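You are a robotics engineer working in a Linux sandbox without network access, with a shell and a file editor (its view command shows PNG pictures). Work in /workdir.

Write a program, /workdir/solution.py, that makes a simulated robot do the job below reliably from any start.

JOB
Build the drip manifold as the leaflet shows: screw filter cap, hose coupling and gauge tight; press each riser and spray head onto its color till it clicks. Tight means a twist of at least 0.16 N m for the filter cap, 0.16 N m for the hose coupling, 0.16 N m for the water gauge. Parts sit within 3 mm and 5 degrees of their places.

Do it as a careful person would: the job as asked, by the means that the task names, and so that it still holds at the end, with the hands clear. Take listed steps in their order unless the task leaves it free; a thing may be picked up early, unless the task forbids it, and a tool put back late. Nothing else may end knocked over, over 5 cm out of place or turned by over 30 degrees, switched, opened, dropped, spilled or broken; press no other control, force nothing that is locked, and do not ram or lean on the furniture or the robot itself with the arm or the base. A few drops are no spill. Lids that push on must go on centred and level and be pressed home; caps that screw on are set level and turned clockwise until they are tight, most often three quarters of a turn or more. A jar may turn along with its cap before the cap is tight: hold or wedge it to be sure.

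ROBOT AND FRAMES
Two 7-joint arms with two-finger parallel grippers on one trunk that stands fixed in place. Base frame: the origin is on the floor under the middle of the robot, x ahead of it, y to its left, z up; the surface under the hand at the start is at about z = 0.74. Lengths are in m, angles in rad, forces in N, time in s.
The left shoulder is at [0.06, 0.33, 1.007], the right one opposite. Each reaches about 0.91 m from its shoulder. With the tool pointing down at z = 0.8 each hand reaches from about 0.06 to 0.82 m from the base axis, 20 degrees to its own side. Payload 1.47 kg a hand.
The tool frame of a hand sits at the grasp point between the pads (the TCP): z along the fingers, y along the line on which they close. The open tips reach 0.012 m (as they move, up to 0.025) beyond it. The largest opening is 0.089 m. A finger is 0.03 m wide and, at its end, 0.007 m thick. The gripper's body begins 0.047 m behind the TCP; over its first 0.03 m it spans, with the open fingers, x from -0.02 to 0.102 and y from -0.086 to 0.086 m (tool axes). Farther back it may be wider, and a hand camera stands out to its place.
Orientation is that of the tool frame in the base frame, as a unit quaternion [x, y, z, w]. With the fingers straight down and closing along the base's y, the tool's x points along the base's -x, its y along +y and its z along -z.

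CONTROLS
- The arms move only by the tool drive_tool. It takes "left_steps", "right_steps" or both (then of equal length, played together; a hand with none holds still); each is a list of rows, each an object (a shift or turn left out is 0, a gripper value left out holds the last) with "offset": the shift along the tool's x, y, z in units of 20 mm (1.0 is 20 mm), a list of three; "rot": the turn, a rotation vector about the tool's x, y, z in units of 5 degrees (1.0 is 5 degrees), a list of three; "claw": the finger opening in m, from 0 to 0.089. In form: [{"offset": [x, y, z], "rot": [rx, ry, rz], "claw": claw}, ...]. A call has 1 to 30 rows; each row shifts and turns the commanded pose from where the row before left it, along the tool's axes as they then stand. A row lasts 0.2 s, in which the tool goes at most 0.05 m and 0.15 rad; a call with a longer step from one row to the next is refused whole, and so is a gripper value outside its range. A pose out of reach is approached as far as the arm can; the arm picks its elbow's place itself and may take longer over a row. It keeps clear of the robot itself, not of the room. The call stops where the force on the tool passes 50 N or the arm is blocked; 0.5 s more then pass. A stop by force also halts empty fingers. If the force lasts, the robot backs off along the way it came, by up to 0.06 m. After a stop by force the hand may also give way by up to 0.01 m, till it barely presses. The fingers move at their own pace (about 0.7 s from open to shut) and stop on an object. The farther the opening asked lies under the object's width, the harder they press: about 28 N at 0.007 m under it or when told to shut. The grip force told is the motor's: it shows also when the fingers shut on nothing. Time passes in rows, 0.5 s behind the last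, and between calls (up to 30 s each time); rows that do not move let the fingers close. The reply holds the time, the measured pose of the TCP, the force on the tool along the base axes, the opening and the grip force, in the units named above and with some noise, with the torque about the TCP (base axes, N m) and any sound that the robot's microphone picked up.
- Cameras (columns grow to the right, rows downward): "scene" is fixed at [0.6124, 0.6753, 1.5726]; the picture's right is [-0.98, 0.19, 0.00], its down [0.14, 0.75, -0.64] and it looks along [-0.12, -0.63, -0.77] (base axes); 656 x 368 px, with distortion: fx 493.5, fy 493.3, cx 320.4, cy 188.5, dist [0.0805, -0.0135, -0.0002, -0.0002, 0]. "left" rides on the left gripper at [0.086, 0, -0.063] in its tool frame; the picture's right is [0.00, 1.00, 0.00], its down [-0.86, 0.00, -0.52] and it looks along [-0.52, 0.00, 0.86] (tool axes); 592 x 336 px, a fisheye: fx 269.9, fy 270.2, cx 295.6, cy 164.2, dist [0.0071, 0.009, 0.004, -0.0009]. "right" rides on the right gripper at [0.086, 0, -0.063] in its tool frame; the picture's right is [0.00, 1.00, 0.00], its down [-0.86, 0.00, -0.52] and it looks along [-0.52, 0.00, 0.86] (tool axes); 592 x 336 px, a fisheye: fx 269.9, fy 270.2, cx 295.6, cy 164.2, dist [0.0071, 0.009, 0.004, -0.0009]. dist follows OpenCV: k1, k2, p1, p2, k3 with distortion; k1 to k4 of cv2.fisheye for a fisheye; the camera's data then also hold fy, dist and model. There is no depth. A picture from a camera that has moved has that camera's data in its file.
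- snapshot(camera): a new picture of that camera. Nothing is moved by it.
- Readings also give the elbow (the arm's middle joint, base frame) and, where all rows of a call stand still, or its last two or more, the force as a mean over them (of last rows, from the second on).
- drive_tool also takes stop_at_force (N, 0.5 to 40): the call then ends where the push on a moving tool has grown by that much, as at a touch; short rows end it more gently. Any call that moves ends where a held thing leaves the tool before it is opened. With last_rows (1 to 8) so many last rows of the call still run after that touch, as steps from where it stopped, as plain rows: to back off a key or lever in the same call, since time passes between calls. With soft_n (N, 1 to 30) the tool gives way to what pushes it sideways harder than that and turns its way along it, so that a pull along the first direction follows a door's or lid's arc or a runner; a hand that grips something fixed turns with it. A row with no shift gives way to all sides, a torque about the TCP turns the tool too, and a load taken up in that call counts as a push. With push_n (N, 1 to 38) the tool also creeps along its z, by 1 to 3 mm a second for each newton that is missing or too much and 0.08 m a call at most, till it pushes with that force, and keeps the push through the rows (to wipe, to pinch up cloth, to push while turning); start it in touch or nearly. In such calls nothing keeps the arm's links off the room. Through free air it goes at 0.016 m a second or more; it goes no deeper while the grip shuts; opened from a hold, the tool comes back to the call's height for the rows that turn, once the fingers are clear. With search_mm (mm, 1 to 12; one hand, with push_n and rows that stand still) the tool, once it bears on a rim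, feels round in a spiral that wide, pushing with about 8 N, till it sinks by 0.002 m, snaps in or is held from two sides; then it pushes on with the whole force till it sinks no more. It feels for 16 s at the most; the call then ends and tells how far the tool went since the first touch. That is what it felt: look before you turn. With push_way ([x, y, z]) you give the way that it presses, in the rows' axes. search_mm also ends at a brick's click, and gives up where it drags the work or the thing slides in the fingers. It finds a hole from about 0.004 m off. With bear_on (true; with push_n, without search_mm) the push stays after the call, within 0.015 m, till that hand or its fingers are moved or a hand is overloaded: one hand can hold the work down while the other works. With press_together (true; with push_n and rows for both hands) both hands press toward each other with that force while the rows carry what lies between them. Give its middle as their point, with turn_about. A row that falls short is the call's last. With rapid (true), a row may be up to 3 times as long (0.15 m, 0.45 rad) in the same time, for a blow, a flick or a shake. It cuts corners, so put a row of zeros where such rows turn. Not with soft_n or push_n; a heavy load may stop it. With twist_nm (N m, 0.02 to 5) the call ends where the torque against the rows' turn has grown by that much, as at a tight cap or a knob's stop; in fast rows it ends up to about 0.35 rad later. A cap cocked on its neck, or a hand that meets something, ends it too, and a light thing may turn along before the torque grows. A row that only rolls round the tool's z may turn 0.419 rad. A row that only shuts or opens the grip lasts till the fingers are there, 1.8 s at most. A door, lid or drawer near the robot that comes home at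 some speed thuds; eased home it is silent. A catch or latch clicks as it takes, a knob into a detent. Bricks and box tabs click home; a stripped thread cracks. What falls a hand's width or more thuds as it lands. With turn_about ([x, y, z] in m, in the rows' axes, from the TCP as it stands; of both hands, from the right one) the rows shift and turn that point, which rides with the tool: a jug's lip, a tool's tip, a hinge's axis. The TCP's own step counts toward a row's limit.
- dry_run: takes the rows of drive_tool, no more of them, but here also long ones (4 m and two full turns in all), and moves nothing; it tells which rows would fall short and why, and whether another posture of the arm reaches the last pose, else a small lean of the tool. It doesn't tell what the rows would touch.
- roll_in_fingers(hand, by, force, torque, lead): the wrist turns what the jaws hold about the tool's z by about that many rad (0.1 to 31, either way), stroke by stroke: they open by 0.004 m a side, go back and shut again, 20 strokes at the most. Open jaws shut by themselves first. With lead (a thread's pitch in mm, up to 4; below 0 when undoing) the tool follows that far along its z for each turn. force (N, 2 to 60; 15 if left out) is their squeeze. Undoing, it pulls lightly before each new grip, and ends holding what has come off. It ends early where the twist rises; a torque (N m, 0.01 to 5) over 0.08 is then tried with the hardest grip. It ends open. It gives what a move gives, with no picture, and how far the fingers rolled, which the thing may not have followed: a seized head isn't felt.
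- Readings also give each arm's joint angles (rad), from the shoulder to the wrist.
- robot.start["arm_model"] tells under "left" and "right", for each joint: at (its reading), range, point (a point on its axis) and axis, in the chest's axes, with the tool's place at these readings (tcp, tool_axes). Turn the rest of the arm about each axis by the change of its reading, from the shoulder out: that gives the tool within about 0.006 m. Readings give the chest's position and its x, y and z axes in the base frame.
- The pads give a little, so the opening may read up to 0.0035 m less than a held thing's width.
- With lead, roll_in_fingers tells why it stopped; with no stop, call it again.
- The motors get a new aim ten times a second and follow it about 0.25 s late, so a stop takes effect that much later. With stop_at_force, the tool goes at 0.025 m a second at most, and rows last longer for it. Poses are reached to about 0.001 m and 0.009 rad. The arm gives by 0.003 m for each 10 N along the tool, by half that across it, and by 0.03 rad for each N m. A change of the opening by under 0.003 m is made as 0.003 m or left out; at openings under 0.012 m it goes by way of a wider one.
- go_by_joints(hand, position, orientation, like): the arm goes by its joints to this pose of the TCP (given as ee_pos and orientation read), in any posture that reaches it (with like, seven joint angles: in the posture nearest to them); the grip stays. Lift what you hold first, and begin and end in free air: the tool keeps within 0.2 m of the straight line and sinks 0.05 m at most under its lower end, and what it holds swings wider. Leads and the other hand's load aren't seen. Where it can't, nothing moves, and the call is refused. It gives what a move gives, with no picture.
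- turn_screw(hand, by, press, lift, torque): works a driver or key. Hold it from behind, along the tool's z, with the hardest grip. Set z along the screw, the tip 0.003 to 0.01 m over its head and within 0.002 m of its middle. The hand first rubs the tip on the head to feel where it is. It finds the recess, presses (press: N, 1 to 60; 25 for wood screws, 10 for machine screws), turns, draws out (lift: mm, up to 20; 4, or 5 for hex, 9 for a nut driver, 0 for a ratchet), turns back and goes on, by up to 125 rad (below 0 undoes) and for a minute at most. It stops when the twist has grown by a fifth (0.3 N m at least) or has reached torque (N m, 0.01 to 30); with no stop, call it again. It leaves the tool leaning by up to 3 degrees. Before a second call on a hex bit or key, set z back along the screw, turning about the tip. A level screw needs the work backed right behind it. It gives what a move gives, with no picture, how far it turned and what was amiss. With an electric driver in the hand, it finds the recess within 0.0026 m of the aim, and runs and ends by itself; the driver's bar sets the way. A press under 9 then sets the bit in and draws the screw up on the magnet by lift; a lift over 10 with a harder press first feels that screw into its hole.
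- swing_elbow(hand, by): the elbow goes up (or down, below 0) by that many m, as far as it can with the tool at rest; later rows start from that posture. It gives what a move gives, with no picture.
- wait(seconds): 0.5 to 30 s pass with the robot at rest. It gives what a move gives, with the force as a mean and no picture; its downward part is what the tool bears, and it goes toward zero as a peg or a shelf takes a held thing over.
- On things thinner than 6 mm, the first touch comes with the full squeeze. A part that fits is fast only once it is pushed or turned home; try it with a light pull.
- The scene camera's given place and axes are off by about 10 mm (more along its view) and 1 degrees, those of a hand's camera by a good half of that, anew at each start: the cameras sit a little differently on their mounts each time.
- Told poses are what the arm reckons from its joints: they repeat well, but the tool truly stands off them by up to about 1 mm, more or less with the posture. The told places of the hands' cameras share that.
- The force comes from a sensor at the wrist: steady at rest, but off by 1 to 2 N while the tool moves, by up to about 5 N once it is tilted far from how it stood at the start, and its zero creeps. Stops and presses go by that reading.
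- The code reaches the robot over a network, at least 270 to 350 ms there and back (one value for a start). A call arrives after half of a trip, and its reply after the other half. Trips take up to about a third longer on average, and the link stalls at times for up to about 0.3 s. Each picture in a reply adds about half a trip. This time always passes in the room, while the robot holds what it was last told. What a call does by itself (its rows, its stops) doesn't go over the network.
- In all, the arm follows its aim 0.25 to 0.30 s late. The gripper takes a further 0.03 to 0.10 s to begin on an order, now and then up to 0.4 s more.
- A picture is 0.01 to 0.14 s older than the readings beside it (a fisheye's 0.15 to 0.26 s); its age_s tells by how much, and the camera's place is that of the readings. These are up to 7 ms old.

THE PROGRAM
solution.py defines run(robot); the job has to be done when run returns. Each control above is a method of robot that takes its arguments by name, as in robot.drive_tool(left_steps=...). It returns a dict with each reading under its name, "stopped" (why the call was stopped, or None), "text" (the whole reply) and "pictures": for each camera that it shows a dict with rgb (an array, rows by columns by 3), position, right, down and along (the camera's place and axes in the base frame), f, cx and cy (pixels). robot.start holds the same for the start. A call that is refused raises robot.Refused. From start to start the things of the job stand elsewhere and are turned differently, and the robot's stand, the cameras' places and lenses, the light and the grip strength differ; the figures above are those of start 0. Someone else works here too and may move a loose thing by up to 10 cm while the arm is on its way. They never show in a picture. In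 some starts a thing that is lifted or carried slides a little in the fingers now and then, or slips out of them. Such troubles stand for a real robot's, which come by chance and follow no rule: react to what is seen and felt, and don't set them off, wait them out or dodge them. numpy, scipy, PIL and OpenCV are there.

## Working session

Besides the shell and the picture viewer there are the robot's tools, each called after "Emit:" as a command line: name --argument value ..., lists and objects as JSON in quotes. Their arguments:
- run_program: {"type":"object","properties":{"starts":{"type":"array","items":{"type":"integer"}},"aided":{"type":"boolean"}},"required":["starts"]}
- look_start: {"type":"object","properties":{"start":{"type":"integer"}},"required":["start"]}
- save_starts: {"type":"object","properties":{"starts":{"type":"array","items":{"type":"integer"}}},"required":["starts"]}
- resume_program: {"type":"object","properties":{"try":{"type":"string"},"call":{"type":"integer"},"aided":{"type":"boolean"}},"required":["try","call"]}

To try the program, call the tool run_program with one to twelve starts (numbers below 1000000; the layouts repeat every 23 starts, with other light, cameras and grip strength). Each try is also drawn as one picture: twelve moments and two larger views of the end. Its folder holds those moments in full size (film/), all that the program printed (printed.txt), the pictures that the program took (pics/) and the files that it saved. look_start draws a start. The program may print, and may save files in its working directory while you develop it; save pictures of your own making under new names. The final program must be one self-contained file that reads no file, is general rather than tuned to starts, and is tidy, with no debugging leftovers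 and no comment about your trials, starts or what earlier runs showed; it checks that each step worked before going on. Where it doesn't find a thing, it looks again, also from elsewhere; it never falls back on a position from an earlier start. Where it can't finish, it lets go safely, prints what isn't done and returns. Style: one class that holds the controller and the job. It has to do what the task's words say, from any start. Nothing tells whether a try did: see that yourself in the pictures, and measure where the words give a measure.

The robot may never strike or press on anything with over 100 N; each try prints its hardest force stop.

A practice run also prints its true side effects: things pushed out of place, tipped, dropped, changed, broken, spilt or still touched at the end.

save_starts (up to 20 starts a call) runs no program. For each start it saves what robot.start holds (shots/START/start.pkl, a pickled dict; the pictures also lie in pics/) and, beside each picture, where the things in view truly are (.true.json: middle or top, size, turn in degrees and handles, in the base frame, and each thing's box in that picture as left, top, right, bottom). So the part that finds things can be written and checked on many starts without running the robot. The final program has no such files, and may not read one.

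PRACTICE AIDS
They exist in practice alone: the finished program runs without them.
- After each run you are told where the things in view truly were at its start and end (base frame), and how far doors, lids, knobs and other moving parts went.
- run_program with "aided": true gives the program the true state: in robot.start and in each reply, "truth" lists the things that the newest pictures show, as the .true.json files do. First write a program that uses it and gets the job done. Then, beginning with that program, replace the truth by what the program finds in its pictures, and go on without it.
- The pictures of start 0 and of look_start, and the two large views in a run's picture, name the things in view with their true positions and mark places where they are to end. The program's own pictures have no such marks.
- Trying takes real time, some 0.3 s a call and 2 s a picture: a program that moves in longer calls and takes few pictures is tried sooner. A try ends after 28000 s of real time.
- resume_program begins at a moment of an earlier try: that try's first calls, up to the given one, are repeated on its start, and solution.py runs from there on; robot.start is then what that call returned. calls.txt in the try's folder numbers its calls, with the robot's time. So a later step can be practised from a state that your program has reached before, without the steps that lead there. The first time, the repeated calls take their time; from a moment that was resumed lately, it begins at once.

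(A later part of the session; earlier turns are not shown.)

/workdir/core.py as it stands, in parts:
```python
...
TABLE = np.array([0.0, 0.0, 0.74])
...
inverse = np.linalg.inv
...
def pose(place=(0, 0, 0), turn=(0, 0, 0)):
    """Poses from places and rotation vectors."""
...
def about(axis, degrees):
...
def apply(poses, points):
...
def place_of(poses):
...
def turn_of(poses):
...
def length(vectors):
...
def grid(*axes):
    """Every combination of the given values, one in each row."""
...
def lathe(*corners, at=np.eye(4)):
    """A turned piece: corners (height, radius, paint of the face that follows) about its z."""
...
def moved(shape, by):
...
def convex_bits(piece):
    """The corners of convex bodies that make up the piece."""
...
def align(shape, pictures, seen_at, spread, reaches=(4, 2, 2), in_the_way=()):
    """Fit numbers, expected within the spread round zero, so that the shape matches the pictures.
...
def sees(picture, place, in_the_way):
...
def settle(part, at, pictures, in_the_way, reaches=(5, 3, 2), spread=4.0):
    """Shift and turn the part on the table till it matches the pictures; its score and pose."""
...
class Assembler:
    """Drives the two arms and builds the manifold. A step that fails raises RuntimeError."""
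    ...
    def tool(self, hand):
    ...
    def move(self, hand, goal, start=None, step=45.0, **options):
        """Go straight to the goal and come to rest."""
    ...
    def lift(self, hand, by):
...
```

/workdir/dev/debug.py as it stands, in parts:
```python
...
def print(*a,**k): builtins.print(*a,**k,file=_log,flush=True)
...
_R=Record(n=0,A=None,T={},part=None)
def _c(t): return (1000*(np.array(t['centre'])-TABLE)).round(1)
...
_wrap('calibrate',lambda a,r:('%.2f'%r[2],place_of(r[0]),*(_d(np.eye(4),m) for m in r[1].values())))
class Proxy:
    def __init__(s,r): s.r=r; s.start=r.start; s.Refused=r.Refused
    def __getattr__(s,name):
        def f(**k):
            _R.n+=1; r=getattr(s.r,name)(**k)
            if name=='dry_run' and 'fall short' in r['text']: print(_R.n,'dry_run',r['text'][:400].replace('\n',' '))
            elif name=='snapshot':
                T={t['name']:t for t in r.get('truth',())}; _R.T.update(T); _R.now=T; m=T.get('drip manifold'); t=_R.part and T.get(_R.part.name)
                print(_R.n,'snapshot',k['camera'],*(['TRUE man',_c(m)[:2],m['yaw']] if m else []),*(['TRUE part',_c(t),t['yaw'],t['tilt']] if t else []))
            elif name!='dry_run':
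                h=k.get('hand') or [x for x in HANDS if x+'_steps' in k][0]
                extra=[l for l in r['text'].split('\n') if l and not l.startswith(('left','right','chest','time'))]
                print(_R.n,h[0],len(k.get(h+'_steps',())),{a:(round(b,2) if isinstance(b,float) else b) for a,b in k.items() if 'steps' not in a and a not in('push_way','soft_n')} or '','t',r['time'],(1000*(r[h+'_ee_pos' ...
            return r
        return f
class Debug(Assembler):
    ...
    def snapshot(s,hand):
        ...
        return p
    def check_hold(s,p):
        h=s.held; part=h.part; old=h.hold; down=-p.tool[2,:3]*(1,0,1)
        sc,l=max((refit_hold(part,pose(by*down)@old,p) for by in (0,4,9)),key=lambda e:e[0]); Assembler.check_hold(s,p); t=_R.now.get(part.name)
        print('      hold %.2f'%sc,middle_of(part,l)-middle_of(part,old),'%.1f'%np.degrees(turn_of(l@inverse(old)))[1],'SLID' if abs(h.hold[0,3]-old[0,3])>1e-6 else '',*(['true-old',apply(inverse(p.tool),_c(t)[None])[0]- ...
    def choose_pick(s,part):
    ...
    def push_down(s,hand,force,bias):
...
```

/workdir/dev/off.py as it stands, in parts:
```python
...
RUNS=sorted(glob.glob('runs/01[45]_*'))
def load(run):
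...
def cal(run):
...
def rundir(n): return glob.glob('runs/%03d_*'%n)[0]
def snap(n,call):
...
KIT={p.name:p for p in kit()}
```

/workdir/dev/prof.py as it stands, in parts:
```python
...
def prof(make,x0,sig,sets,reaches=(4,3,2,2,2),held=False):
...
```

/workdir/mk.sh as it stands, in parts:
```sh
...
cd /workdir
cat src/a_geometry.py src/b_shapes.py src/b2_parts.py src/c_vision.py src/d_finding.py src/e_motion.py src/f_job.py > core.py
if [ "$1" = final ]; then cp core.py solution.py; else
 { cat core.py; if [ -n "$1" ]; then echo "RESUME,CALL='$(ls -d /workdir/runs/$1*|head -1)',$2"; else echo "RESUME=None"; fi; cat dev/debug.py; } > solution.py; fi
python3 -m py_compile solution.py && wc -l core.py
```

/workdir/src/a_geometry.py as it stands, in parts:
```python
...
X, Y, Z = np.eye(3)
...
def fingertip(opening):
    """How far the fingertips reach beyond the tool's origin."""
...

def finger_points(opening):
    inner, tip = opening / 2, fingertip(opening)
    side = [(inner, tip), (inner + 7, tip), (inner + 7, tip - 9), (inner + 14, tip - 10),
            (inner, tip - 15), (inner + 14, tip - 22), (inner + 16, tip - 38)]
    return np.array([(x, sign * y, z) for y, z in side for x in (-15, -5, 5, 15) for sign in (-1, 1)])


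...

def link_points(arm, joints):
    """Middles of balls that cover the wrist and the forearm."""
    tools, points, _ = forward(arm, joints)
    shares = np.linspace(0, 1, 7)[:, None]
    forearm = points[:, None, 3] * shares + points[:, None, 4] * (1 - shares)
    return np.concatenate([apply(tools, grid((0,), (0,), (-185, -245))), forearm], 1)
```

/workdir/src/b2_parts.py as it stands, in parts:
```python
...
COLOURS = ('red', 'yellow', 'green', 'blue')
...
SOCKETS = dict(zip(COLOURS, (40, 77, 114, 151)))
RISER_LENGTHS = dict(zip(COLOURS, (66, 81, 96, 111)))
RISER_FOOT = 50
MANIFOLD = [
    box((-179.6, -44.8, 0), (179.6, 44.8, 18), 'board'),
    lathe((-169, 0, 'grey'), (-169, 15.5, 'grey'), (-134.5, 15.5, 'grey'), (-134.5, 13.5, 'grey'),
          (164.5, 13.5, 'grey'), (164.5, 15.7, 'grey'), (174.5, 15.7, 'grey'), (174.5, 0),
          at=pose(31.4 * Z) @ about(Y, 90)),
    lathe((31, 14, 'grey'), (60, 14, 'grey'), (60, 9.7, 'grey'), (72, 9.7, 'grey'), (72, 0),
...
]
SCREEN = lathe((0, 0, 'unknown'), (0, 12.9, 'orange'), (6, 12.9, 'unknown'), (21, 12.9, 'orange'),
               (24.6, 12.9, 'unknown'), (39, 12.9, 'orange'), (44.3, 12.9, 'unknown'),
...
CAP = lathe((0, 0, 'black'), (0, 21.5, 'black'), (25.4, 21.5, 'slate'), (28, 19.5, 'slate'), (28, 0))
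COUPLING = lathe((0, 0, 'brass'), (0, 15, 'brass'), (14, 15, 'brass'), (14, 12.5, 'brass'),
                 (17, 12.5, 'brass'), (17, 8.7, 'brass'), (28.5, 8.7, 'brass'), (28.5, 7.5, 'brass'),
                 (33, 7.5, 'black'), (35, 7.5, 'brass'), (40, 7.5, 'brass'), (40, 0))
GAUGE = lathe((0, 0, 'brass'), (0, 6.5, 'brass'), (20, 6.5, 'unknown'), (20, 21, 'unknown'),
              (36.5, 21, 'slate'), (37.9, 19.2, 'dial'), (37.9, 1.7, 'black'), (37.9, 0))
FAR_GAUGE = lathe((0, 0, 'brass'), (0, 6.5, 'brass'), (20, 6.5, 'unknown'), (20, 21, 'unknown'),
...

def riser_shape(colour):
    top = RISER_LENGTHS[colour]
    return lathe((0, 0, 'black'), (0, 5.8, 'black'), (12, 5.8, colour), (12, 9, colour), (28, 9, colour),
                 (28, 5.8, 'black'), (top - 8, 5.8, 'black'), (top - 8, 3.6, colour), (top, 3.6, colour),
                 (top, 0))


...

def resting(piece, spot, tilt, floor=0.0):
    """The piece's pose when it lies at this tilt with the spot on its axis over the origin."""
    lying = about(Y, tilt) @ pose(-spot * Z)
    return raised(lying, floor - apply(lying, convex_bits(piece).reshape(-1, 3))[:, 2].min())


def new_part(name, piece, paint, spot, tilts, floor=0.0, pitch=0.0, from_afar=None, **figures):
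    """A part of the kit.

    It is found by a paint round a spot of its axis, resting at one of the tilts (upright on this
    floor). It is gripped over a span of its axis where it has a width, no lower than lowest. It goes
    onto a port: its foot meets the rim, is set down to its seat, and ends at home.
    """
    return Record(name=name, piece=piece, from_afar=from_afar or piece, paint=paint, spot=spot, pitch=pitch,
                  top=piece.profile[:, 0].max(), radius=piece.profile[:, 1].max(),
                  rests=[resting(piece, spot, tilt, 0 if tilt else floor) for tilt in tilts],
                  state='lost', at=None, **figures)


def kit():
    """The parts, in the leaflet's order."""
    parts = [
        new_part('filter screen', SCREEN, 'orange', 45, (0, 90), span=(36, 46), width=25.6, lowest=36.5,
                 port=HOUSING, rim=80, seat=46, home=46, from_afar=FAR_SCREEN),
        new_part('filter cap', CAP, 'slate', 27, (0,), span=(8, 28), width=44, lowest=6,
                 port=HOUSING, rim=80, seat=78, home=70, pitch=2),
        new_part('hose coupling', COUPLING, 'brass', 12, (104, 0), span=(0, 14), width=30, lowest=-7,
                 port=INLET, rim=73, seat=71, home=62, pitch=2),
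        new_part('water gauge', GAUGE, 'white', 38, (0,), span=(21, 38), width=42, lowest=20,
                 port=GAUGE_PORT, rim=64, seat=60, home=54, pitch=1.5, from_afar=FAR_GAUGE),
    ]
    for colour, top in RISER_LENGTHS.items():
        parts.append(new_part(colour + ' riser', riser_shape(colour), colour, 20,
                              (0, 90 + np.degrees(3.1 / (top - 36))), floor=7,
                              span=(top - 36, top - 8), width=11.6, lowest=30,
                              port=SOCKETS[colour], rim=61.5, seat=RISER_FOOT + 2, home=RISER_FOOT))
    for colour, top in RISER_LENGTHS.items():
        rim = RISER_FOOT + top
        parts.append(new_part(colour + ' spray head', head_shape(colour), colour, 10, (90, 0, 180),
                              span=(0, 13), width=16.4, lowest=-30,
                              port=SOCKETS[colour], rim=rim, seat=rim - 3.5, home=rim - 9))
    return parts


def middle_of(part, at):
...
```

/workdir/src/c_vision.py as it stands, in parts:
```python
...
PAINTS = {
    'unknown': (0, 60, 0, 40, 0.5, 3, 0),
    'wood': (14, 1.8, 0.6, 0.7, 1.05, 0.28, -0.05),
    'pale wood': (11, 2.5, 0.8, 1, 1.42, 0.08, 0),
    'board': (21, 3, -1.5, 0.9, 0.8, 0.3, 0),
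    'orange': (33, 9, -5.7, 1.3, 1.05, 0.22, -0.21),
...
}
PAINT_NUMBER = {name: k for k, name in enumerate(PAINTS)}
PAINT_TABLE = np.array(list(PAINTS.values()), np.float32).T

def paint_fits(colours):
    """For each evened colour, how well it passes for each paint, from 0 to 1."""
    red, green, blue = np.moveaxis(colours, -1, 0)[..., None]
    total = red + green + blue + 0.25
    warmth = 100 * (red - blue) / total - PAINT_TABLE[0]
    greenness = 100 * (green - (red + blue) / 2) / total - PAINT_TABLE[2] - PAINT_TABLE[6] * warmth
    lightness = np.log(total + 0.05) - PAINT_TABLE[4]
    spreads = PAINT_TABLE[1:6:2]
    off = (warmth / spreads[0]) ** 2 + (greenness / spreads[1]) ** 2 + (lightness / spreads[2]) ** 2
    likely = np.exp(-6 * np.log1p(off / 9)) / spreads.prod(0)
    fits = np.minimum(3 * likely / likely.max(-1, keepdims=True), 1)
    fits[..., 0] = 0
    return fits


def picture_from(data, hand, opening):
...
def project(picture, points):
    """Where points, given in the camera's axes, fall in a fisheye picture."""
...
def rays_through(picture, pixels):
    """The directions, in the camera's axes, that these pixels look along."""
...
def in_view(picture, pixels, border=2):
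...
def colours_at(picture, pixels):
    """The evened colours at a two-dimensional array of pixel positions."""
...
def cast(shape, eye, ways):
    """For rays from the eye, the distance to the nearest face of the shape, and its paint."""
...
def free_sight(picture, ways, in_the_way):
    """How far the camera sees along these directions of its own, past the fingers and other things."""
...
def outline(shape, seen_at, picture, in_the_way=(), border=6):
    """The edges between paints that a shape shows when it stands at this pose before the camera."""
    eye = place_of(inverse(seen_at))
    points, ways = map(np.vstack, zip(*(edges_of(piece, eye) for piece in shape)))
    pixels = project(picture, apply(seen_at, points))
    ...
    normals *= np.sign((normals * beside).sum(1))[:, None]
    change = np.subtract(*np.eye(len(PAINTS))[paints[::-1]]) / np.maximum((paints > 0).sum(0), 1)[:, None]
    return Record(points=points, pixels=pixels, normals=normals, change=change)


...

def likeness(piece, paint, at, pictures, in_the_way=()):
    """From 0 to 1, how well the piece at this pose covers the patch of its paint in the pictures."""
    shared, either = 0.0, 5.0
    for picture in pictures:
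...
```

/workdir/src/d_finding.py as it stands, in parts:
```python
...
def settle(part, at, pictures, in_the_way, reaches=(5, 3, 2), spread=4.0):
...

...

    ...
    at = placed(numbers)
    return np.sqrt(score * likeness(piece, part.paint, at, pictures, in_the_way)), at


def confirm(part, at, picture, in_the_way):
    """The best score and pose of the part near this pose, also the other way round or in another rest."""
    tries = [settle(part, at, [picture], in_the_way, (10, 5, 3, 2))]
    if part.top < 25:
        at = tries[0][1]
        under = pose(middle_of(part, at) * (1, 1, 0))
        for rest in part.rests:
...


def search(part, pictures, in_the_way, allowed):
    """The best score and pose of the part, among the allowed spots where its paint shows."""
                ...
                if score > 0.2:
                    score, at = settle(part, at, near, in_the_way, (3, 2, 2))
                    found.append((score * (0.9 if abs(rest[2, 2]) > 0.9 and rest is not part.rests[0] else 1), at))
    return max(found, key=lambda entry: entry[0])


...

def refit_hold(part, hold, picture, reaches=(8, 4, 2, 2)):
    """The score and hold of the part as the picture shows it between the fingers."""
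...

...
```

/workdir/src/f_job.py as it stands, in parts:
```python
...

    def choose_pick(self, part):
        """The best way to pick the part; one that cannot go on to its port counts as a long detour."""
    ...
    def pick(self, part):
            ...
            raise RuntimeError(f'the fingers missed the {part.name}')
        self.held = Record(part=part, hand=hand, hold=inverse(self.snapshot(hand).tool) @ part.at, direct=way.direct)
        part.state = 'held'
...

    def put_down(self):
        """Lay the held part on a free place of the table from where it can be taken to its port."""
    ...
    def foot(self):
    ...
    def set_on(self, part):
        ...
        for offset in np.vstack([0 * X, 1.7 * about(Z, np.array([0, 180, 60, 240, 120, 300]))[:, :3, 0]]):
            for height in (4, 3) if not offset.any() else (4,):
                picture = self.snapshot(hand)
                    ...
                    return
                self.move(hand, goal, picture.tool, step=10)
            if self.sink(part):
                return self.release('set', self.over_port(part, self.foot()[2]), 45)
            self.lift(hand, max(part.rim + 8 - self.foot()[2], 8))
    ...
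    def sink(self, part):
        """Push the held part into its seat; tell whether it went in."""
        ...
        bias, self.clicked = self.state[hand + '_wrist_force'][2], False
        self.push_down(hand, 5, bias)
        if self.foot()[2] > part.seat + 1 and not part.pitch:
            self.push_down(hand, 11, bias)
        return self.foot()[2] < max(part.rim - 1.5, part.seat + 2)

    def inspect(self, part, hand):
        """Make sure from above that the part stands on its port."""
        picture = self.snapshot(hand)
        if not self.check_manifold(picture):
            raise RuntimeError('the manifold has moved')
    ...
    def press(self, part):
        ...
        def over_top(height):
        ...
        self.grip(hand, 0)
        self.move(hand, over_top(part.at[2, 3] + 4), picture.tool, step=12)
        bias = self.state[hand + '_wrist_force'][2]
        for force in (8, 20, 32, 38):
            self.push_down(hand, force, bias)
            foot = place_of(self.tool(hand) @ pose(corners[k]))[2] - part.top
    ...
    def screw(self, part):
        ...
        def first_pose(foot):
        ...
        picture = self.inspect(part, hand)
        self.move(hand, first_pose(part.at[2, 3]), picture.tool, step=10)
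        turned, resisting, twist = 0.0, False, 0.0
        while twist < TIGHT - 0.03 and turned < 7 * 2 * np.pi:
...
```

View /workdir/v/a.png

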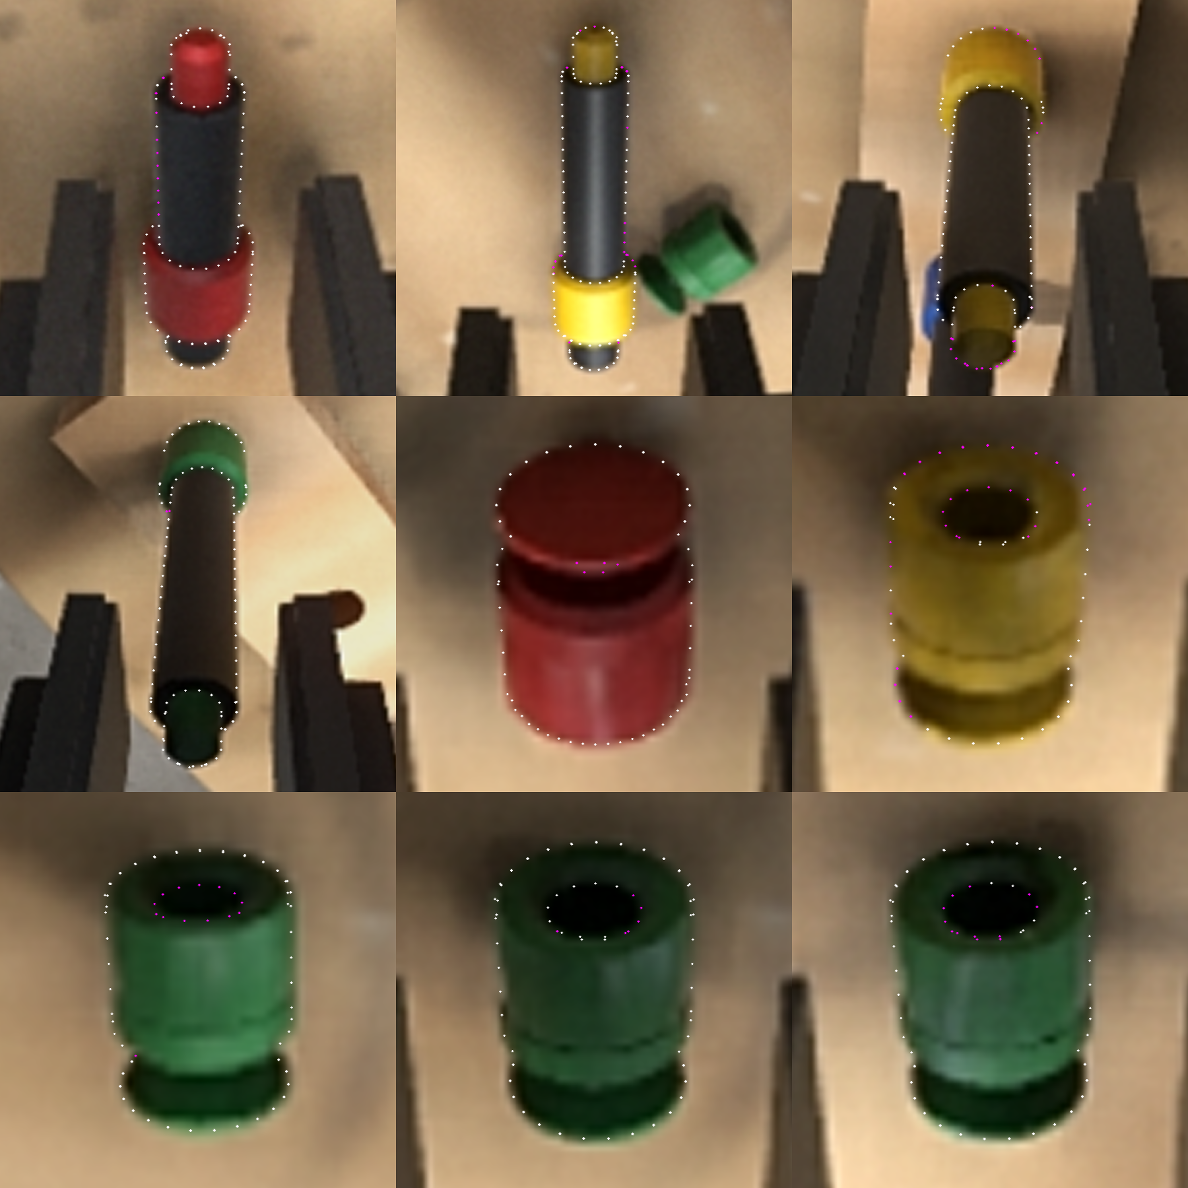

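```bash
cd /workdir && python3 - <<'E'
s=open('src/b2_parts.py').read()
a=s.index("def riser_shape"); b=s.index("def resting")
s=s[:a]+'''def riser_shape(colour, stem='black'):
    top = RISER_LENGTHS[colour]
    return lathe((0, 0, 'unknown'), (0, 3.6, 'unknown'), (2, 5.2, stem), (2.7, 5.6, stem), (12.2, 5.6, colour),
                 (12.2, 7.9, colour), (13, 8.8, colour), (27.3, 8.8, colour), (28.1, 7.9, colour),
                 (28.1, 6.25, 'black'), (top - 8.6, 6.25, 'black'), (top - 8.6, 4, colour),
                 (top - 1.2, 4, colour), (top, 2.8, colour), (top, 0))


def head_shape(colour, groove):
    return lathe((9, 0, 'black'), (9, 4, 'black'), (1.5, 4, colour), (0, 5.5, colour), (0, 8.3, colour),
                 (13.4, 8.3, colour), (14.7, 6.7, groove), (14.7, 2.3, 'black'), (17.5, 2.3, groove),
                 (20.3, 8, colour), (20.8, 8, colour), (20.8, 0))


'''+s[b:]
s=s.replace("riser_shape(colour, stem='black')","riser_shape(colour)").replace("(2, 5.2, stem), (2.7, 5.6, stem)","(2.2, 5.6, 'black')")
s=s.replace("pitch=0.0, from_afar=None, **figures):","pitch=0.0, from_afar=None, shading=None, **figures):")
s=s.replace("from_afar=from_afar or piece, paint=paint,","from_afar=from_afar or piece, shading=shading, paint=paint,")
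s=s.replace("head_shape(colour), colour, 10, (90, 0, 180),","head_shape(colour, colour), colour, 10, (90, 0, 180),\n                              shading=head_shape(colour, 'black'),")
s=s.replace("span=(top - 36, top - 8), width=11.6","span=(top - 36, top - 9), width=12.5").replace("width=16.4","width=16.6")
open('src/b2_parts.py','w').write(s)
s=open('src/c_vision.py').read()
a=s.index("\n\ndef likeness")
s=s[:a]+'''
def patch(piece, at, picture, in_the_way):
    """For pixels round the piece: their colours, the paints due there, which hit it and which are hidden."""
    seen_at = inverse(picture.camera) @ at
    corners = project(picture, apply(seen_at, convex_bits(piece).reshape(-1, 3)))
    low, high = corners.min(0), corners.max(0)
    border, step = 0.25 * (high - low).min(), max(1, np.sqrt(np.prod(high - low) / 700))
    pixels = grid(*(np.arange(a - border, b + border, step) for a, b in zip(low, high)))
    pixels = np.vstack([pixels[in_view(picture, pixels)], picture.middle])
    ways = rays_through(picture, pixels)
    distance, paints = cast(moved([piece], seen_at), np.zeros(3), ways)
    hidden = free_sight(picture, ways, in_the_way) < distance
    return colours_at(picture, pixels[None])[0], paints, np.isfinite(distance), hidden


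def likeness(piece, paint, at, pictures, in_the_way=()):
    """From 0 to 1, how well the piece at this pose covers the patch of its paint in the pictures."""
    shared, either = 0.0, 5.0
    for picture in pictures:
        colours, paints, hit, hidden = patch(piece, at, picture, in_the_way)
        fits = paint_fits(colours)
        shared += fits[np.arange(len(paints)), paints][~hidden].sum()
        either += (np.where(hit, paints > 0, fits[:, PAINT_NUMBER[paint]])[~hidden].sum()
                   + 0.25 * (paints[hidden] > 0).sum())
    return shared / either


def shade_match(piece, at, pictures, in_the_way=()):
    """From -1 to 1, how well the dark places in the pictures go with the piece's black faces."""
    pairs = [np.zeros((2, 1))]
    for picture in pictures:
        colours, paints, hit, hidden = patch(piece, at, picture, in_the_way)
        pair = np.array([paints != PAINT_NUMBER['black'], np.log(colours.sum(1) + 0.1)])[:, hit & ~hidden]
        if pair.size:
            pairs.append(pair - pair.mean(1, keepdims=True))
    due, seen = np.hstack(pairs)
    return due @ seen / np.sqrt((due @ due + 1) * (seen @ seen + 1e-3))
'''
open('src/c_vision.py','w').write(s)
E
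cat > /tmp/t3.py <<'E'
exec(open('dev/off.py').read())
import sys
def hyps(part,at,pics,others,reach=(6,3,2)):
    under=pose(middle_of(part,at)*(1,1,0)); out=[]
    for rest in part.rests:
        for yaw in np.arange(0,360,45 if abs(rest[2,2])<.9 else 360):
            s,a=settle(part,under@about(Z,yaw)@rest,pics,others,reach); out.append((s,shade_match(part.shading,a,pics,others),a))
    return out
def show(out,ref):
    g={'same':[o for o in out if o[2][:3,2]@ref[:3,2]>.9],'opp':[o for o in out if o[2][:3,2]@ref[:3,2]<-.9],'up':[o for o in out if o[2][2,2]>.9],'down':[o for o in out if o[2][2,2]<-.9],'other':[o for o in out if abs(o[2][:3,2]@ref[:3,2])<.9 and abs(o[2][2,2])<.9]}
    return ' '.join('%s %.2f/%5.2f'%(k,*max(v,key=lambda o:o[0]+.2*o[1])[:2]) if v else k+' -' for k,v in g.items())
for c,name,ref in [(400,'red',405),(402,'red',405),(431,'yellow',436),(433,'yellow',436),(462,'green',475),(466,'green',475),(470,'green',475),(472,'green',475),(526,'green',531),(528,'green',531),(581,'green',596),(583,'green',596),(587,'green',596)]:
    part=KIT[name+' spray head']; p=snap(20,c); at=snap(20,ref).meta['parts'][part.name][1]
    print(c,show(hyps(part,at,[p],[]),at))
for run in RUNS:
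    P,T,base=cal(run); things=moved(MANIFOLD,base)
    for c in COLOURS:
        part=KIT[c+' spray head']; spot=1000*(np.array(T[part.name]['centre'])-TABLE)
        near=sorted((p for p in P if sees(p,spot,things)),key=lambda p:length(place_of(p.camera)-spot))[:3]
        out=hyps(part,pose(spot*(1,1,0))@part.rests[0],near,things,(4,2,2)); best=max((o for o in out if abs(o[2][2,2])<.9),key=lambda o:o[0]+.2*o[1])
        print(run[-3:],c[0],show(out,best[2]),T[part.name]['tilt'])
E
./py /tmp/t3.py
```

```text
400 same 0.84/ 0.60 opp 0.73/-0.35 up 0.78/ 0.43 down 0.58/-0.08 other 0.38/ 0.34
402 same 0.88/ 0.51 opp 0.72/-0.37 up 0.84/ 0.38 down 0.66/ 0.06 other 0.37/ 0.31
431 same 0.57/ 0.47 opp 0.45/-0.27 up 0.61/-0.18 down 0.38/ 0.07 other 0.42/-0.06
433 same 0.49/ 0.44 opp 0.47/-0.12 up 0.44/-0.12 down 0.35/ 0.02 other 0.26/ 0.16
462 same 0.75/ 0.56 opp 0.63/-0.28 up 0.67/-0.14 down 0.51/-0.01 other 0.37/ 0.02
466 same 0.74/ 0.51 opp 0.69/-0.23 up 0.66/-0.13 down 0.47/ 0.04 other 0.37/-0.06
470 same 0.76/ 0.50 opp 0.71/-0.29 up 0.71/-0.16 down 0.56/ 0.04 other 0.42/-0.09
472 same 0.78/ 0.52 opp 0.75/-0.18 up 0.73/-0.16 down 0.58/ 0.07 other 0.33/ 0.15
526 same 0.78/ 0.60 opp 0.67/-0.25 up 0.72/-0.16 down 0.56/-0.05 other 0.42/-0.31
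528 same 0.78/ 0.56 opp 0.73/-0.23 up 0.73/-0.19 down 0.59/ 0.02 other 0.31/ 0.19
581 same 0.76/ 0.57 opp 0.70/-0.27 up 0.71/-0.18 down 0.53/-0.05 other 0.42/-0.44
583 same 0.77/ 0.54 opp 0.75/-0.20 up 0.73/-0.19 down 0.59/ 0.00 other 0.37/ 0.16
587 same 0.76/ 0.57 opp 0.71/-0.24 up 0.71/-0.16 down 0.52/-0.02 other 0.42/-0.46
100 r same 0.75/ 0.47 opp 0.72/-0.30 up 0.62/-0.16 down 0.53/ 0.09 other 0.42/ 0.10 90
100 y same 0.68/ 0.53 opp 0.58/-0.21 up 0.44/-0.19 down 0.38/ 0.25 other 0.50/-0.17 90
100 g same 0.75/ 0.67 opp 0.64/-0.20 up 0.58/ 0.13 down 0.43/-0.12 other 0.39/ 0.10 90
100 b same 0.75/ 0.52 opp 0.68/-0.31 up 0.47/-0.01 down 0.47/ 0.28 other 0.46/-0.12 90
103 r same 0.69/ 0.48 opp 0.56/-0.16 up 0.44/ 0.01 down 0.42/ 0.28 other 0.47/-0.10 90
103 y same 0.63/ 0.50 opp 0.48/-0.34 up 0.51/ 0.03 down 0.42/ 0.36 other 0.37/ 0.44 90
103 g same 0.70/ 0.49 opp 0.60/-0.27 up 0.49/ 0.01 down 0.48/ 0.10 other 0.41/ 0.02 90
103 b same 0.71/ 0.47 opp 0.59/-0.29 up 0.59/ 0.05 down 0.45/ 0.08 other 0.45/ 0.27 90
115 r same 0.78/ 0.48 opp 0.67/-0.13 up 0.45/ 0.17 down 0.41/ 0.19 other 0.44/ 0.33 90
115 y same 0.60/ 0.38 opp 0.50/-0.35 up 0.62/-0.12 down 0.49/ 0.27 other 0.47/ 0.06 90
115 g same 0.69/ 0.29 opp 0.58/ 0.04 up 0.45/ 0.15 down 0.43/ 0.06 other 0.35/ 0.23 90
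115 b same 0.75/ 0.51 opp 0.72/-0.31 up 0.63/-0.18 down 0.53/ 0.14 other 0.44/ 0.15 90
120 r same 0.77/ 0.56 opp 0.61/-0.17 up 0.52/ 0.20 down 0.37/ 0.28 other 0.37/ 0.51 90
120 y same 0.65/ 0.60 opp 0.51/-0.30 up 0.49/-0.19 down 0.38/ 0.20 other 0.39/ 0.12 90
120 g same 0.83/ 0.51 opp 0.72/-0.24 up 0.72/ 0.29 down 0.60/ 0.03 other 0.47/ 0.27 90
120 b same 0.73/ 0.46 opp 0.68/-0.35 up 0.62/-0.09 down 0.48/ 0.18 other 0.48/ 0.11 90
125 r same 0.72/ 0.50 opp 0.61/-0.20 up 0.55/ 0.10 down 0.42/-0.01 other 0.48/ 0.29 90
125 y same 0.63/ 0.61 opp 0.50/-0.42 up 0.43/ 0.01 down 0.38/ 0.12 other 0.41/ 0.39 90
125 g same 0.65/ 0.40 opp 0.57/-0.21 up 0.56/-0.07 down 0.46/ 0.12 other 0.52/ 0.08 90
125 b same 0.74/ 0.54 opp 0.61/-0.23 up 0.60/ 0.01 down 0.44/-0.05 other 0.51/-0.38 90
128 r same 0.68/ 0.45 opp 0.56/-0.24 up 0.48/ 0.24 down 0.41/ 0.36 other 0.40/ 0.42 90
128 y same 0.65/ 0.51 opp 0.51/-0.30 up 0.57/-0.14 down 0.40/ 0.09 other 0.47/ 0.05 90
128 g same 0.72/ 0.59 opp 0.64/-0.24 up 0.55/ 0.22 down 0.48/-0.04 other 0.44/ 0.34 90
128 b same 0.34/ 0.42 opp 0.29/-0.20 up 0.25/ 0.08 down 0.19/ 0.08 other 0.22/-0.07 90
131 r same 0.76/ 0.41 opp 0.62/-0.26 up 0.49/-0.04 down 0.38/ 0.29 other 0.37/ 0.27 90
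131 y same 0.69/ 0.49 opp 0.56/-0.31 up 0.44/-0.16 down 0.40/ 0.20 other 0.42/ 0.07 90
131 g same 0.79/ 0.55 opp 0.71/-0.26 up 0.62/ 0.31 down 0.53/-0.04 other 0.41/-0.32 90
131 b same 0.71/ 0.58 opp 0.58/-0.25 up 0.42/ 0.21 down 0.40/ 0.12 other 0.36/ 0.33 90
137 r same 0.80/ 0.49 opp 0.68/-0.23 up 0.53/ 0.14 down 0.45/ 0.12 other 0.52/ 0.30 90
137 y same 0.65/ 0.47 opp 0.58/-0.30 up 0.60/-0.29 down 0.47/ 0.08 other 0.39/-0.01 90
137 g same 0.62/ 0.43 opp 0.58/-0.20 up 0.47/-0.08 down 0.36/-0.02 other 0.52/ 0.04 90
137 b same 0.82/ 0.53 opp 0.72/-0.27 up 0.68/ 0.23 down 0.58/ 0.00 other 0.44/-0.30 90
```

```bash
cd /workdir && cat > /tmp/t3.py <<'E'
exec(open('dev/off.py').read())
for c,name,ref in [(431,'yellow spray head',436),(433,'yellow spray head',436),(436,'yellow spray head',436),(278,'yellow riser',281),(276,'yellow riser',281),(312,'yellow riser',315)]:
    part=KIT[name]; p=snap(20,c); at=snap(20,ref).meta['parts'][part.name][1]
    col,paints,hit,hid=patch(part.piece,at,p,[]); k=(paints==PAINT_NUMBER['yellow'])&~hid; r,g,b=col[k].T; t=r+g+b+.25
    w=100*(r-b)/t; gr=100*(g-(r+b)/2)/t; f=paint_fits(col[k])
    print(c,*(np.percentile(v,(15,50,85)) for v in (w,gr,np.log(t+.05))),f[:,PAINT_NUMBER['yellow']].mean(),f[:,PAINT_NUMBER['brass']].mean())
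for c in (130,132,135,142):
    part=KIT['hose coupling']; p=snap(19,c); m=p.meta; at=p.tool@m['held'][1] if m['held'] else m['parts'][part.name][1]
    col,paints,hit,hid=patch(part.piece,at,p,[]); k=(paints==PAINT_NUMBER['brass'])&~hid; r,g,b=col[k].T; t=r+g+b+.25
    w=100*(r-b)/t; gr=100*(g-(r+b)/2)/t; f=paint_fits(col[k])
    print(c,*(np.percentile(v,(15,50,85)) for v in (w,gr,np.log(t+.05))),f[:,PAINT_NUMBER['yellow']].mean(),f[:,PAINT_NUMBER['brass']].mean())
E
./py /tmp/t3.py
```

```text
431 [27.02 34.04 40.17] [ 4.65  8.36 10.29] [0.12 0.76 1.05] 0.7399657 0.5652808
433 [26.61 32.17 37.45] [5.36 7.35 8.66] [0.07 0.37 0.68] 0.66458726 0.98589987
436 [19.31 25.71 32.74] [3.03 5.56 7.16] [-0.65 -0.3  -0.05] 0.10781059 0.9398012
278 [24.59 33.32 39.26] [3.9  6.64 8.23] [0.03 0.48 0.8 ] 0.47247747 0.9049476
276 [26.37 33.48 39.27] [3.67 7.02 9.4 ] [0.51 0.65 0.97] 0.6814337 0.75478995
312 [22.85 30.27 36.72] [ 6.03  8.11 10.82] [0.4  0.85 1.36] 0.8486382 0.5293723
130 [25.29 30.7  35.42] [1.44 4.49 6.11] [0.24 0.49 0.7 ] 0.24836735 0.95622575
132 [25.13 30.96 35.51] [1.37 4.31 6.21] [0.18 0.41 0.67] 0.22679089 0.9641177
135 [23.93 28.86 34.1 ] [1.61 5.05 6.46] [-0.36  0.13  0.56] 0.17735979 0.9694931
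142 [14.48 26.44 32.24] [0.02 3.96 5.89] [-0.67  0.19  0.66] 0.15102278 0.7634144
```

```bash
cd /workdir && python3 - <<'E'
s=open('src/c_vision.py').read()
s=s.replace("""PAINT_NUMBER = {name: k for k, name in enumerate(PAINTS)}
""","""# Pairs of paints that light and shadow turn into each other.
BLENDS = {'dark': ('black', 'slate'), 'gold': ('yellow', 'brass'), 'rust': ('orange', 'red')}
PAINT_NUMBER = {name: k for k, name in enumerate([*PAINTS, *BLENDS])}
""")
s=s.replace("""    fits[..., 0] = 0
    return fits
""","""    fits[..., 0] = 0
    pairs = [[PAINT_NUMBER[name] for name in pair] for pair in BLENDS.values()]
    return np.concatenate([fits, fits[..., pairs].max(-1)], -1)
""")
s=s.replace("np.eye(len(PAINTS))","np.eye(len(PAINT_NUMBER))")
s=s.replace("""np.array([paints != PAINT_NUMBER['black'],""","""np.array([paints != PAINT_NUMBER['dark'],""").replace("the piece's black faces","the piece's dark faces")
open('src/c_vision.py','w').write(s)
s=open('src/b2_parts.py').read()
a=s.index("SCREEN = lathe"); b=s.index("COUPLING = lathe")
s=s[:a]+'''SCREEN = lathe((0, 0, 'unknown'), (0, 12.9, 'rust'), (6, 12.9, 'unknown'), (21, 12.9, 'rust'),
               (24.6, 12.9, 'unknown'), (39, 12.9, 'rust'), (44.3, 12.9, 'unknown'), (46, 11.5, 'rust'), (46, 0))
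FAR_SCREEN = lathe((0, 0, 'unknown'), (0, 12.9, 'orange'), (6, 12.9, 'unknown'), (39, 12.9, 'orange'),
                   (44.3, 12.9, 'orange'), (46, 11.5, 'orange'), (46, 0))
CAP = lathe((0, 0, 'dark'), (0, 21.5, 'dark'), (25.4, 21.5, 'dark'), (28, 19.5, 'dark'), (28, 0))
'''+s[b:]
s=s.replace("(33, 7.5, 'black')","(33, 7.5, 'dark')").replace("(37.9, 1.7, 'black')","(37.9, 1.7, 'dark')")
a=s.index("def riser_shape"); b=s.index("def resting")
s=s[:a]+s[a:b].replace("'black'","'dark'").replace("def riser_shape(colour):\n    top = RISER_LENGTHS[colour]\n","def riser_shape(top, colour):\n")+s[b:]
a=s.index("    for colour, top in RISER_LENGTHS.items():\n        parts.append(new_part(colour + ' riser'"); b=s.index("    return parts")
s=s[:a]+'''    near = {colour: 'gold' if colour == 'yellow' else colour for colour in COLOURS}
    for colour, top in RISER_LENGTHS.items():
        parts.append(new_part(colour + ' riser', riser_shape(top, near[colour]), colour, 20,
                              (0, 90 + np.degrees(3.1 / (top - 36))), floor=7,
                              span=(top - 36, top - 9), width=12.5, lowest=30,
                              port=SOCKETS[colour], rim=61.5, seat=RISER_FOOT + 2, home=RISER_FOOT,
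                              from_afar=riser_shape(top, colour)))
    for colour, top in RISER_LENGTHS.items():
        rim = RISER_FOOT + top
        parts.append(new_part(colour + ' spray head', head_shape(near[colour], near[colour]), colour, 10,
                              (90, 0, 180), span=(0, 13), width=16.6, lowest=-30,
                              port=SOCKETS[colour], rim=rim, seat=rim - 3.5, home=rim - 9,
                              from_afar=head_shape(colour, colour), shading=head_shape(colour, 'dark')))
'''+s[b:]
open('src/b2_parts.py','w').write(s)
s=open('src/d_finding.py').read()
s=s.replace("""    return np.sqrt(score * likeness(piece, part.paint, at, pictures, in_the_way)), at
""","""    score = np.sqrt(score * likeness(piece, part.paint, at, pictures, in_the_way))
    if part.shading:
        score *= 0.88 + 0.25 * shade_match(part.shading, at, pictures, in_the_way)
    stands_oddly = abs(at[2, 2]) > 0.9 and abs(part.rests[0][2, 2]) < 0.9
    return score * (0.88 if stands_oddly else 1), at
""")
s=s.replace("""                    score, at = settle(part, at, near, in_the_way, (3, 2, 2))
                    found.append((score * (0.9 if abs(rest[2, 2]) > 0.9 and rest is not part.rests[0] else 1), at))
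""","""                    found.append(settle(part, at, near, in_the_way, (3, 2, 2)))
""").replace("if part.top < 25:","if part.shading:")
open('src/d_finding.py','w').write(s)
E
cat > dev/t_hold.py <<'E'
exec(open('dev/off.py').read())
import re,sys
n=int(sys.argv[1]); log=open(rundir(n)+'/log.txt').read(); last=None
for f in sorted(glob.glob(rundir(n)+'/snap_*.pkl')):
    c=int(f[-7:-4]); m=pickle.load(open(f,'rb'))
    if c>int(sys.argv[2]): break
    t=re.search(r'^%d snapshot.*TRUE part \[([^\]]*)\] \S+ (\S+)'%c,log,re.M)
    if not m['held']:
        last=c; continue
    part=KIT[m['held'][0]]; p=snap(n,c)
    if last:
        q=[snap(n,k) for k in (last-3,)][0]; g=snap(n,last); s0,at=settle(part,g.meta['parts'][part.name][1],[q],[]); hold=inverse(g.tool)@at; last=None
        s,l=refit_hold(part,hold,g); print(part.name,'table %.2f'%s0,'grip %.2f'%s,middle_of(part,l)-middle_of(part,hold),np.degrees(turn_of(l@inverse(hold)))[1].round(1))
    s,l=refit_hold(part,hold,p)
    print('   ',c,'%.2f'%s,middle_of(part,l)-middle_of(part,hold),np.degrees(turn_of(l@inverse(hold)))[1].round(1),'foot',place_of(l)-place_of(hold),*(['true',apply(inverse(p.tool),np.array([t[1].split()],float))[0]-middle_of(part,hold),t[2]] if t else []))
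E
./py dev/t_hold.py 19 145; ./py dev/t_hold.py 20 481
```

```text
water gauge table 0.79 grip 0.63 [ 0.46 -0.03 -0.32] 0.1
    196 0.56 [ 1.99 -0.07 -1.56] 0.3 foot [ 2.07 -0.07 -1.56] true [-0.28  0.49  0.07] 0
    198 0.68 [ 1.53 -0.11 -1.34] -0.2 foot [ 1.45 -0.11 -1.34] true [-0.98  0.03 -0.46] 0
red riser table 0.81 grip 0.59 [0.17 0.31 0.53] 1.9
    254 0.59 [ 0.21  0.25 -0.22] -0.1 foot [ 0.21  0.25 -0.28] true [ 0.52 -0.53  2.05] 1
    256 0.60 [ 0.2   0.26 -0.08] 0.2 foot [0.2  0.26 0.03] true [ 0.86 -0.48  1.59] 1
yellow riser table 0.80 grip 0.49 [ 0.25 -0.11  0.04] -0.1
    285 0.53 [ 0.47 -0.15 -0.65] 0.9 foot [ 1.11 -0.15 -0.65] true [-1.69  0.02  0.13] 0
    287 0.44 [ 1.13 -0.26 -2.43] 7.6 foot [ 6.52 -0.26 -2.78] true [-1.4  -0.31 -0.23] 0
    292 0.46 [ 0.31 -0.34 -0.73] 0.5 foot [ 0.66 -0.34 -0.74] true [-1.72 -0.78 -0.28] 6
yellow riser table 0.70 grip 0.50 [ 1.38 -0.24 -0.67] 0.7
    320 0.58 [-0.07 -0.25  0.38] -0.3 foot [-0.07 -0.25  0.18] true [ 1.52 -1.73  0.24] 0
    322 0.56 [ 0.53 -0.36  0.26] 0.3 foot [ 0.53 -0.36  0.47] true [ 2.01 -1.46  0.46] 0
green riser table 0.85 grip 0.62 [-0.04 -0.08 -0.14] 0.2
    351 0.65 [-0.05  0.03 -0.38] 0.7 foot [ 0.51  0.03 -0.38] true [-1.53 -0.33 -0.36] 0
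    353 0.60 [-0.12  0.11 -0.19] 1.0 foot [ 0.7   0.11 -0.2 ] true [-1.59 -0.22 -0.15] 2
blue riser table 0.81 grip 0.66 [0.35 0.14 0.07] -0.9
    380 0.69 [-0.03  0.32  0.08] 0.3 foot [0.25 0.32 0.08] true [-1.34 -0.21 -0.01] 0
    382 0.62 [-0.03  0.38 -0.93] 2.2 foot [ 2.11  0.38 -0.99] true [-0.89 -0.66 -0.39] 2
red spray head table 0.88 grip 0.80 [ 0.71  0.18 -0.61] 0.4
    409 0.83 [ 0.93  0.19 -0.86] 1.7 foot [ 0.96  0.19 -0.55] true [ 0.07  0.29 -0.21] 0
    411 0.77 [ 0.92  0.17 -1.05] 1.3 foot [ 0.94  0.17 -0.81] true [ 0.88  0.21 -0.67] 0
yellow spray head table 0.75 grip 0.70 [-0.24  0.29  0.07] -0.1
    440 0.61 [-0.93  0.49  0.28] -1.2 foot [-0.94  0.49  0.5 ] true [-1.9   0.54  0.62] 0
    442 0.61 [-0.87  0.26  0.41] -0.7 foot [-0.87  0.26  0.54] true [-2.1   0.99  1.17] 0
green spray head table 0.79 grip 0.50 [ 0.62  0.01 -0.47] -1.1
    480 0.59 [-2.44  0.82  2.4 ] 1.4 foot [-2.45  0.82  2.14] true [ 0.02  0.68 -0.25] 3Traceback (most recent call last):
  File "/workdir/dev/t_hold.py", line 14, in <module>
    s,l=refit_hold(part,hold,p)
                        ^^^^
NameError: name 'hold' is not defined
```

```bash
cd /workdir && python3 - <<'E'
s=open('src/a_geometry.py').read()
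a=s.index("def finger_points"); b=s.index("def link_points")
s=s[:a]+'''def skin(low, high, step):
    """Points over the faces of a box, no farther apart than the step."""
    points = grid(*(np.linspace(a, b, int(np.ceil((b - a) / step)) + 1) for a, b in zip(low, high)))
    return points[((points == low) | (points == high)).any(1)]


def finger_points(opening):
    inner, tip = opening / 2, fingertip(opening)
    finger = np.vstack([skin((-15, inner, tip - 9), (15, inner + 7, tip), 10),
                        skin((-15, inner, -4), (15, inner + 14, tip - 10), 11)])
    return np.vstack([finger, finger * (1, -1, 1), skin((-15, -inner - 18, -35), (15, inner + 18, -14), 11)])


def body_points(opening):
    knuckle = min(opening / 2 + 52, 87)
    return np.vstack([skin(low, high, 19) for low, high in (
        ((-9, -knuckle, -70), (9, knuckle, -34)), ((-27, -54, -60), (27, 54, -45)),
        ((-33, -55, -160), (33, 55, -70)), ((-58, -19, -118), (-45, 19, -80)),
        ((45, -15, -115), (64, 15, -100)), ((74, -15, -96), (112, 15, -64)))])


'''+s[b:]
open('src/a_geometry.py','w').write(s)

s=open('src/d_finding.py').read()
a=s.index("def refit_hold")
s=s[:a]+'''def refit_hold(part, hold, picture, slides=()):
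    """The score and hold of the part between the fingers, where it may have gone by about these slides."""
    middle = apply(hold, np.mean(part.span) * Z[None])[0]
    ways = np.vstack([np.diag((0.2, 0.5, 0.2)), *slides])

    def held(numbers):
        return pose(middle + numbers[..., 1:] @ ways, numbers[..., :1] * Y) @ pose(-middle) @ hold

    numbers, score = align([part.piece], [picture], lambda n, _: inverse(picture.camera) @ picture.tool @ held(n),
                           [0.015 if len(slides) else 0.002] + [1] * len(ways), (8, 4, 2, 2) if len(slides) else (2, 2))
    hold = held(numbers)
    return np.sqrt(score * likeness(part.piece, part.paint, picture.tool @ hold, [picture])), hold
'''
s=s.replace("""    tries = [settle(part, at, [picture], in_the_way, (10, 5, 3, 2))]
    if part.shading:
        at = tries[0][1]
""","""    score, at = settle(part, at, [picture], in_the_way, (10, 5, 3, 2))
    tries = [(score, at)]
    if part.shading:
""")
open('src/d_finding.py','w').write(s)

s=open('src/f_job.py').read()
a=s.index("        self.held = Record(part=part, hand=hand"); b=s.index("    def put_down(self):")
s=s[:a]+'''        tool = self.snapshot(hand).tool
        self.held = Record(part=part, hand=hand, hold=inverse(tool) @ part.at, down=-tool[2, :3], direct=way.direct)
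        part.state = 'held'
        self.lift(hand, 55)

    def check_hold(self, picture):
        """Follow the part if it has slid in the fingers, whichever way was down since it was picked."""
        held = self.held
        downs = np.array([held.down, -picture.tool[2, :3]]) * (1, 0, 1)
        steady, hold = refit_hold(held.part, held.hold, picture)
        score, slid = max((refit_hold(held.part, pose(by * down) @ held.hold, picture, 3 * downs)
                           for by in (0, 5, 10) for down in downs), key=lambda entry: entry[0])
        held.hold = slid if score > max(steady + 0.08, 0.35) else pose(place_of(hold - held.hold) * Y) @ held.hold

'''+s[b:]
s=s.replace("""            for height in (4, 3) if not offset.any() else (4,):""","""            for height in (5, 3.5) if not offset.any() else (4,):""")
s=s.replace("""                self.move(hand, goal, picture.tool, step=10)
            if self.sink(part):
""","""                touched = self.move(hand, goal, picture.tool, step=8, stop_at_force=4)
                if touched:
                    break
            if not touched and self.sink(part):
""")
a=s.index("        self.push_down(hand, 5, bias)"); b=s.index("    def inspect")
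s=s[:a]+'''        self.push_down(hand, 5, bias)
        if part.pitch:
            return self.foot()[2] < part.seat + 2
        for force, least in ((10, -2), (16, 1.5)):
            if part.seat + 1 < self.foot()[2] < part.rim - least:
                self.push_down(hand, force, bias)
        return self.foot()[2] < (part.rim + part.seat) / 2

'''+s[b:]
s=s.replace("""        self.move(hand, over_top(part.at[2, 3] + 4), picture.tool, step=12)
        bias = self.state[hand + '_wrist_force'][2]
        for force in (8, 20, 32, 38):""","""        bias = self.state[hand + '_wrist_force'][2]
        self.move(hand, over_top(part.at[2, 3] + 3), picture.tool, step=10, stop_at_force=4)
        for force in (10, 18, 24, 30, 38, 38):""")
s=s.replace("""        self.move(hand, first_pose(part.at[2, 3]), picture.tool, step=10)
""","""        if self.move(hand, first_pose(part.at[2, 3]), picture.tool, step=10, stop_at_force=5):
            self.lift(hand, 30)
            raise RuntimeError(f'the fingers met something beside the {part.name}')
""")
open('src/f_job.py','w').write(s)

s=open('dev/debug.py').read()
a=s.index("    def check_hold(s,p):"); b=s.index("    def choose_pick")
s=s[:a]+"""    def check_hold(s,p):
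        h=s.held; part=h.part; old=h.hold; _R.H=[]; Assembler.check_hold(s,p); t=_R.now.get(part.name); sc,l=max(_R.H[1:],key=lambda e:e[0])
        print('      hold %.2f/%.2f'%(_R.H[0][0],sc),middle_of(part,l)-middle_of(part,old),'%.1f'%np.degrees(turn_of(l@inverse(old)))[1],'SLID' if abs(h.hold[0,3]-old[0,3])>1e-6 else '',*(['true-old',apply(inverse(p.tool),_c(t)[None])[0]-middle_of(part,old),'tilt %.0f'%np.degrees(np.arccos(min(1,(p.tool@old)[2,2]))),t['tilt']] if t else []))
"""+s[b:]
s=s.replace("class Proxy:","_rh=refit_hold\ndef refit_hold(*a): r=_rh(*a); _R.H.append(r); return r\nclass Proxy:")
s=s.replace("l.startswith(('left','right','chest','time'))","l.startswith(('left','right','chest','time','stops so far'))")
open('dev/debug.py','w').write(s)
E
./mk.sh
```

```text
1510 core.py
```

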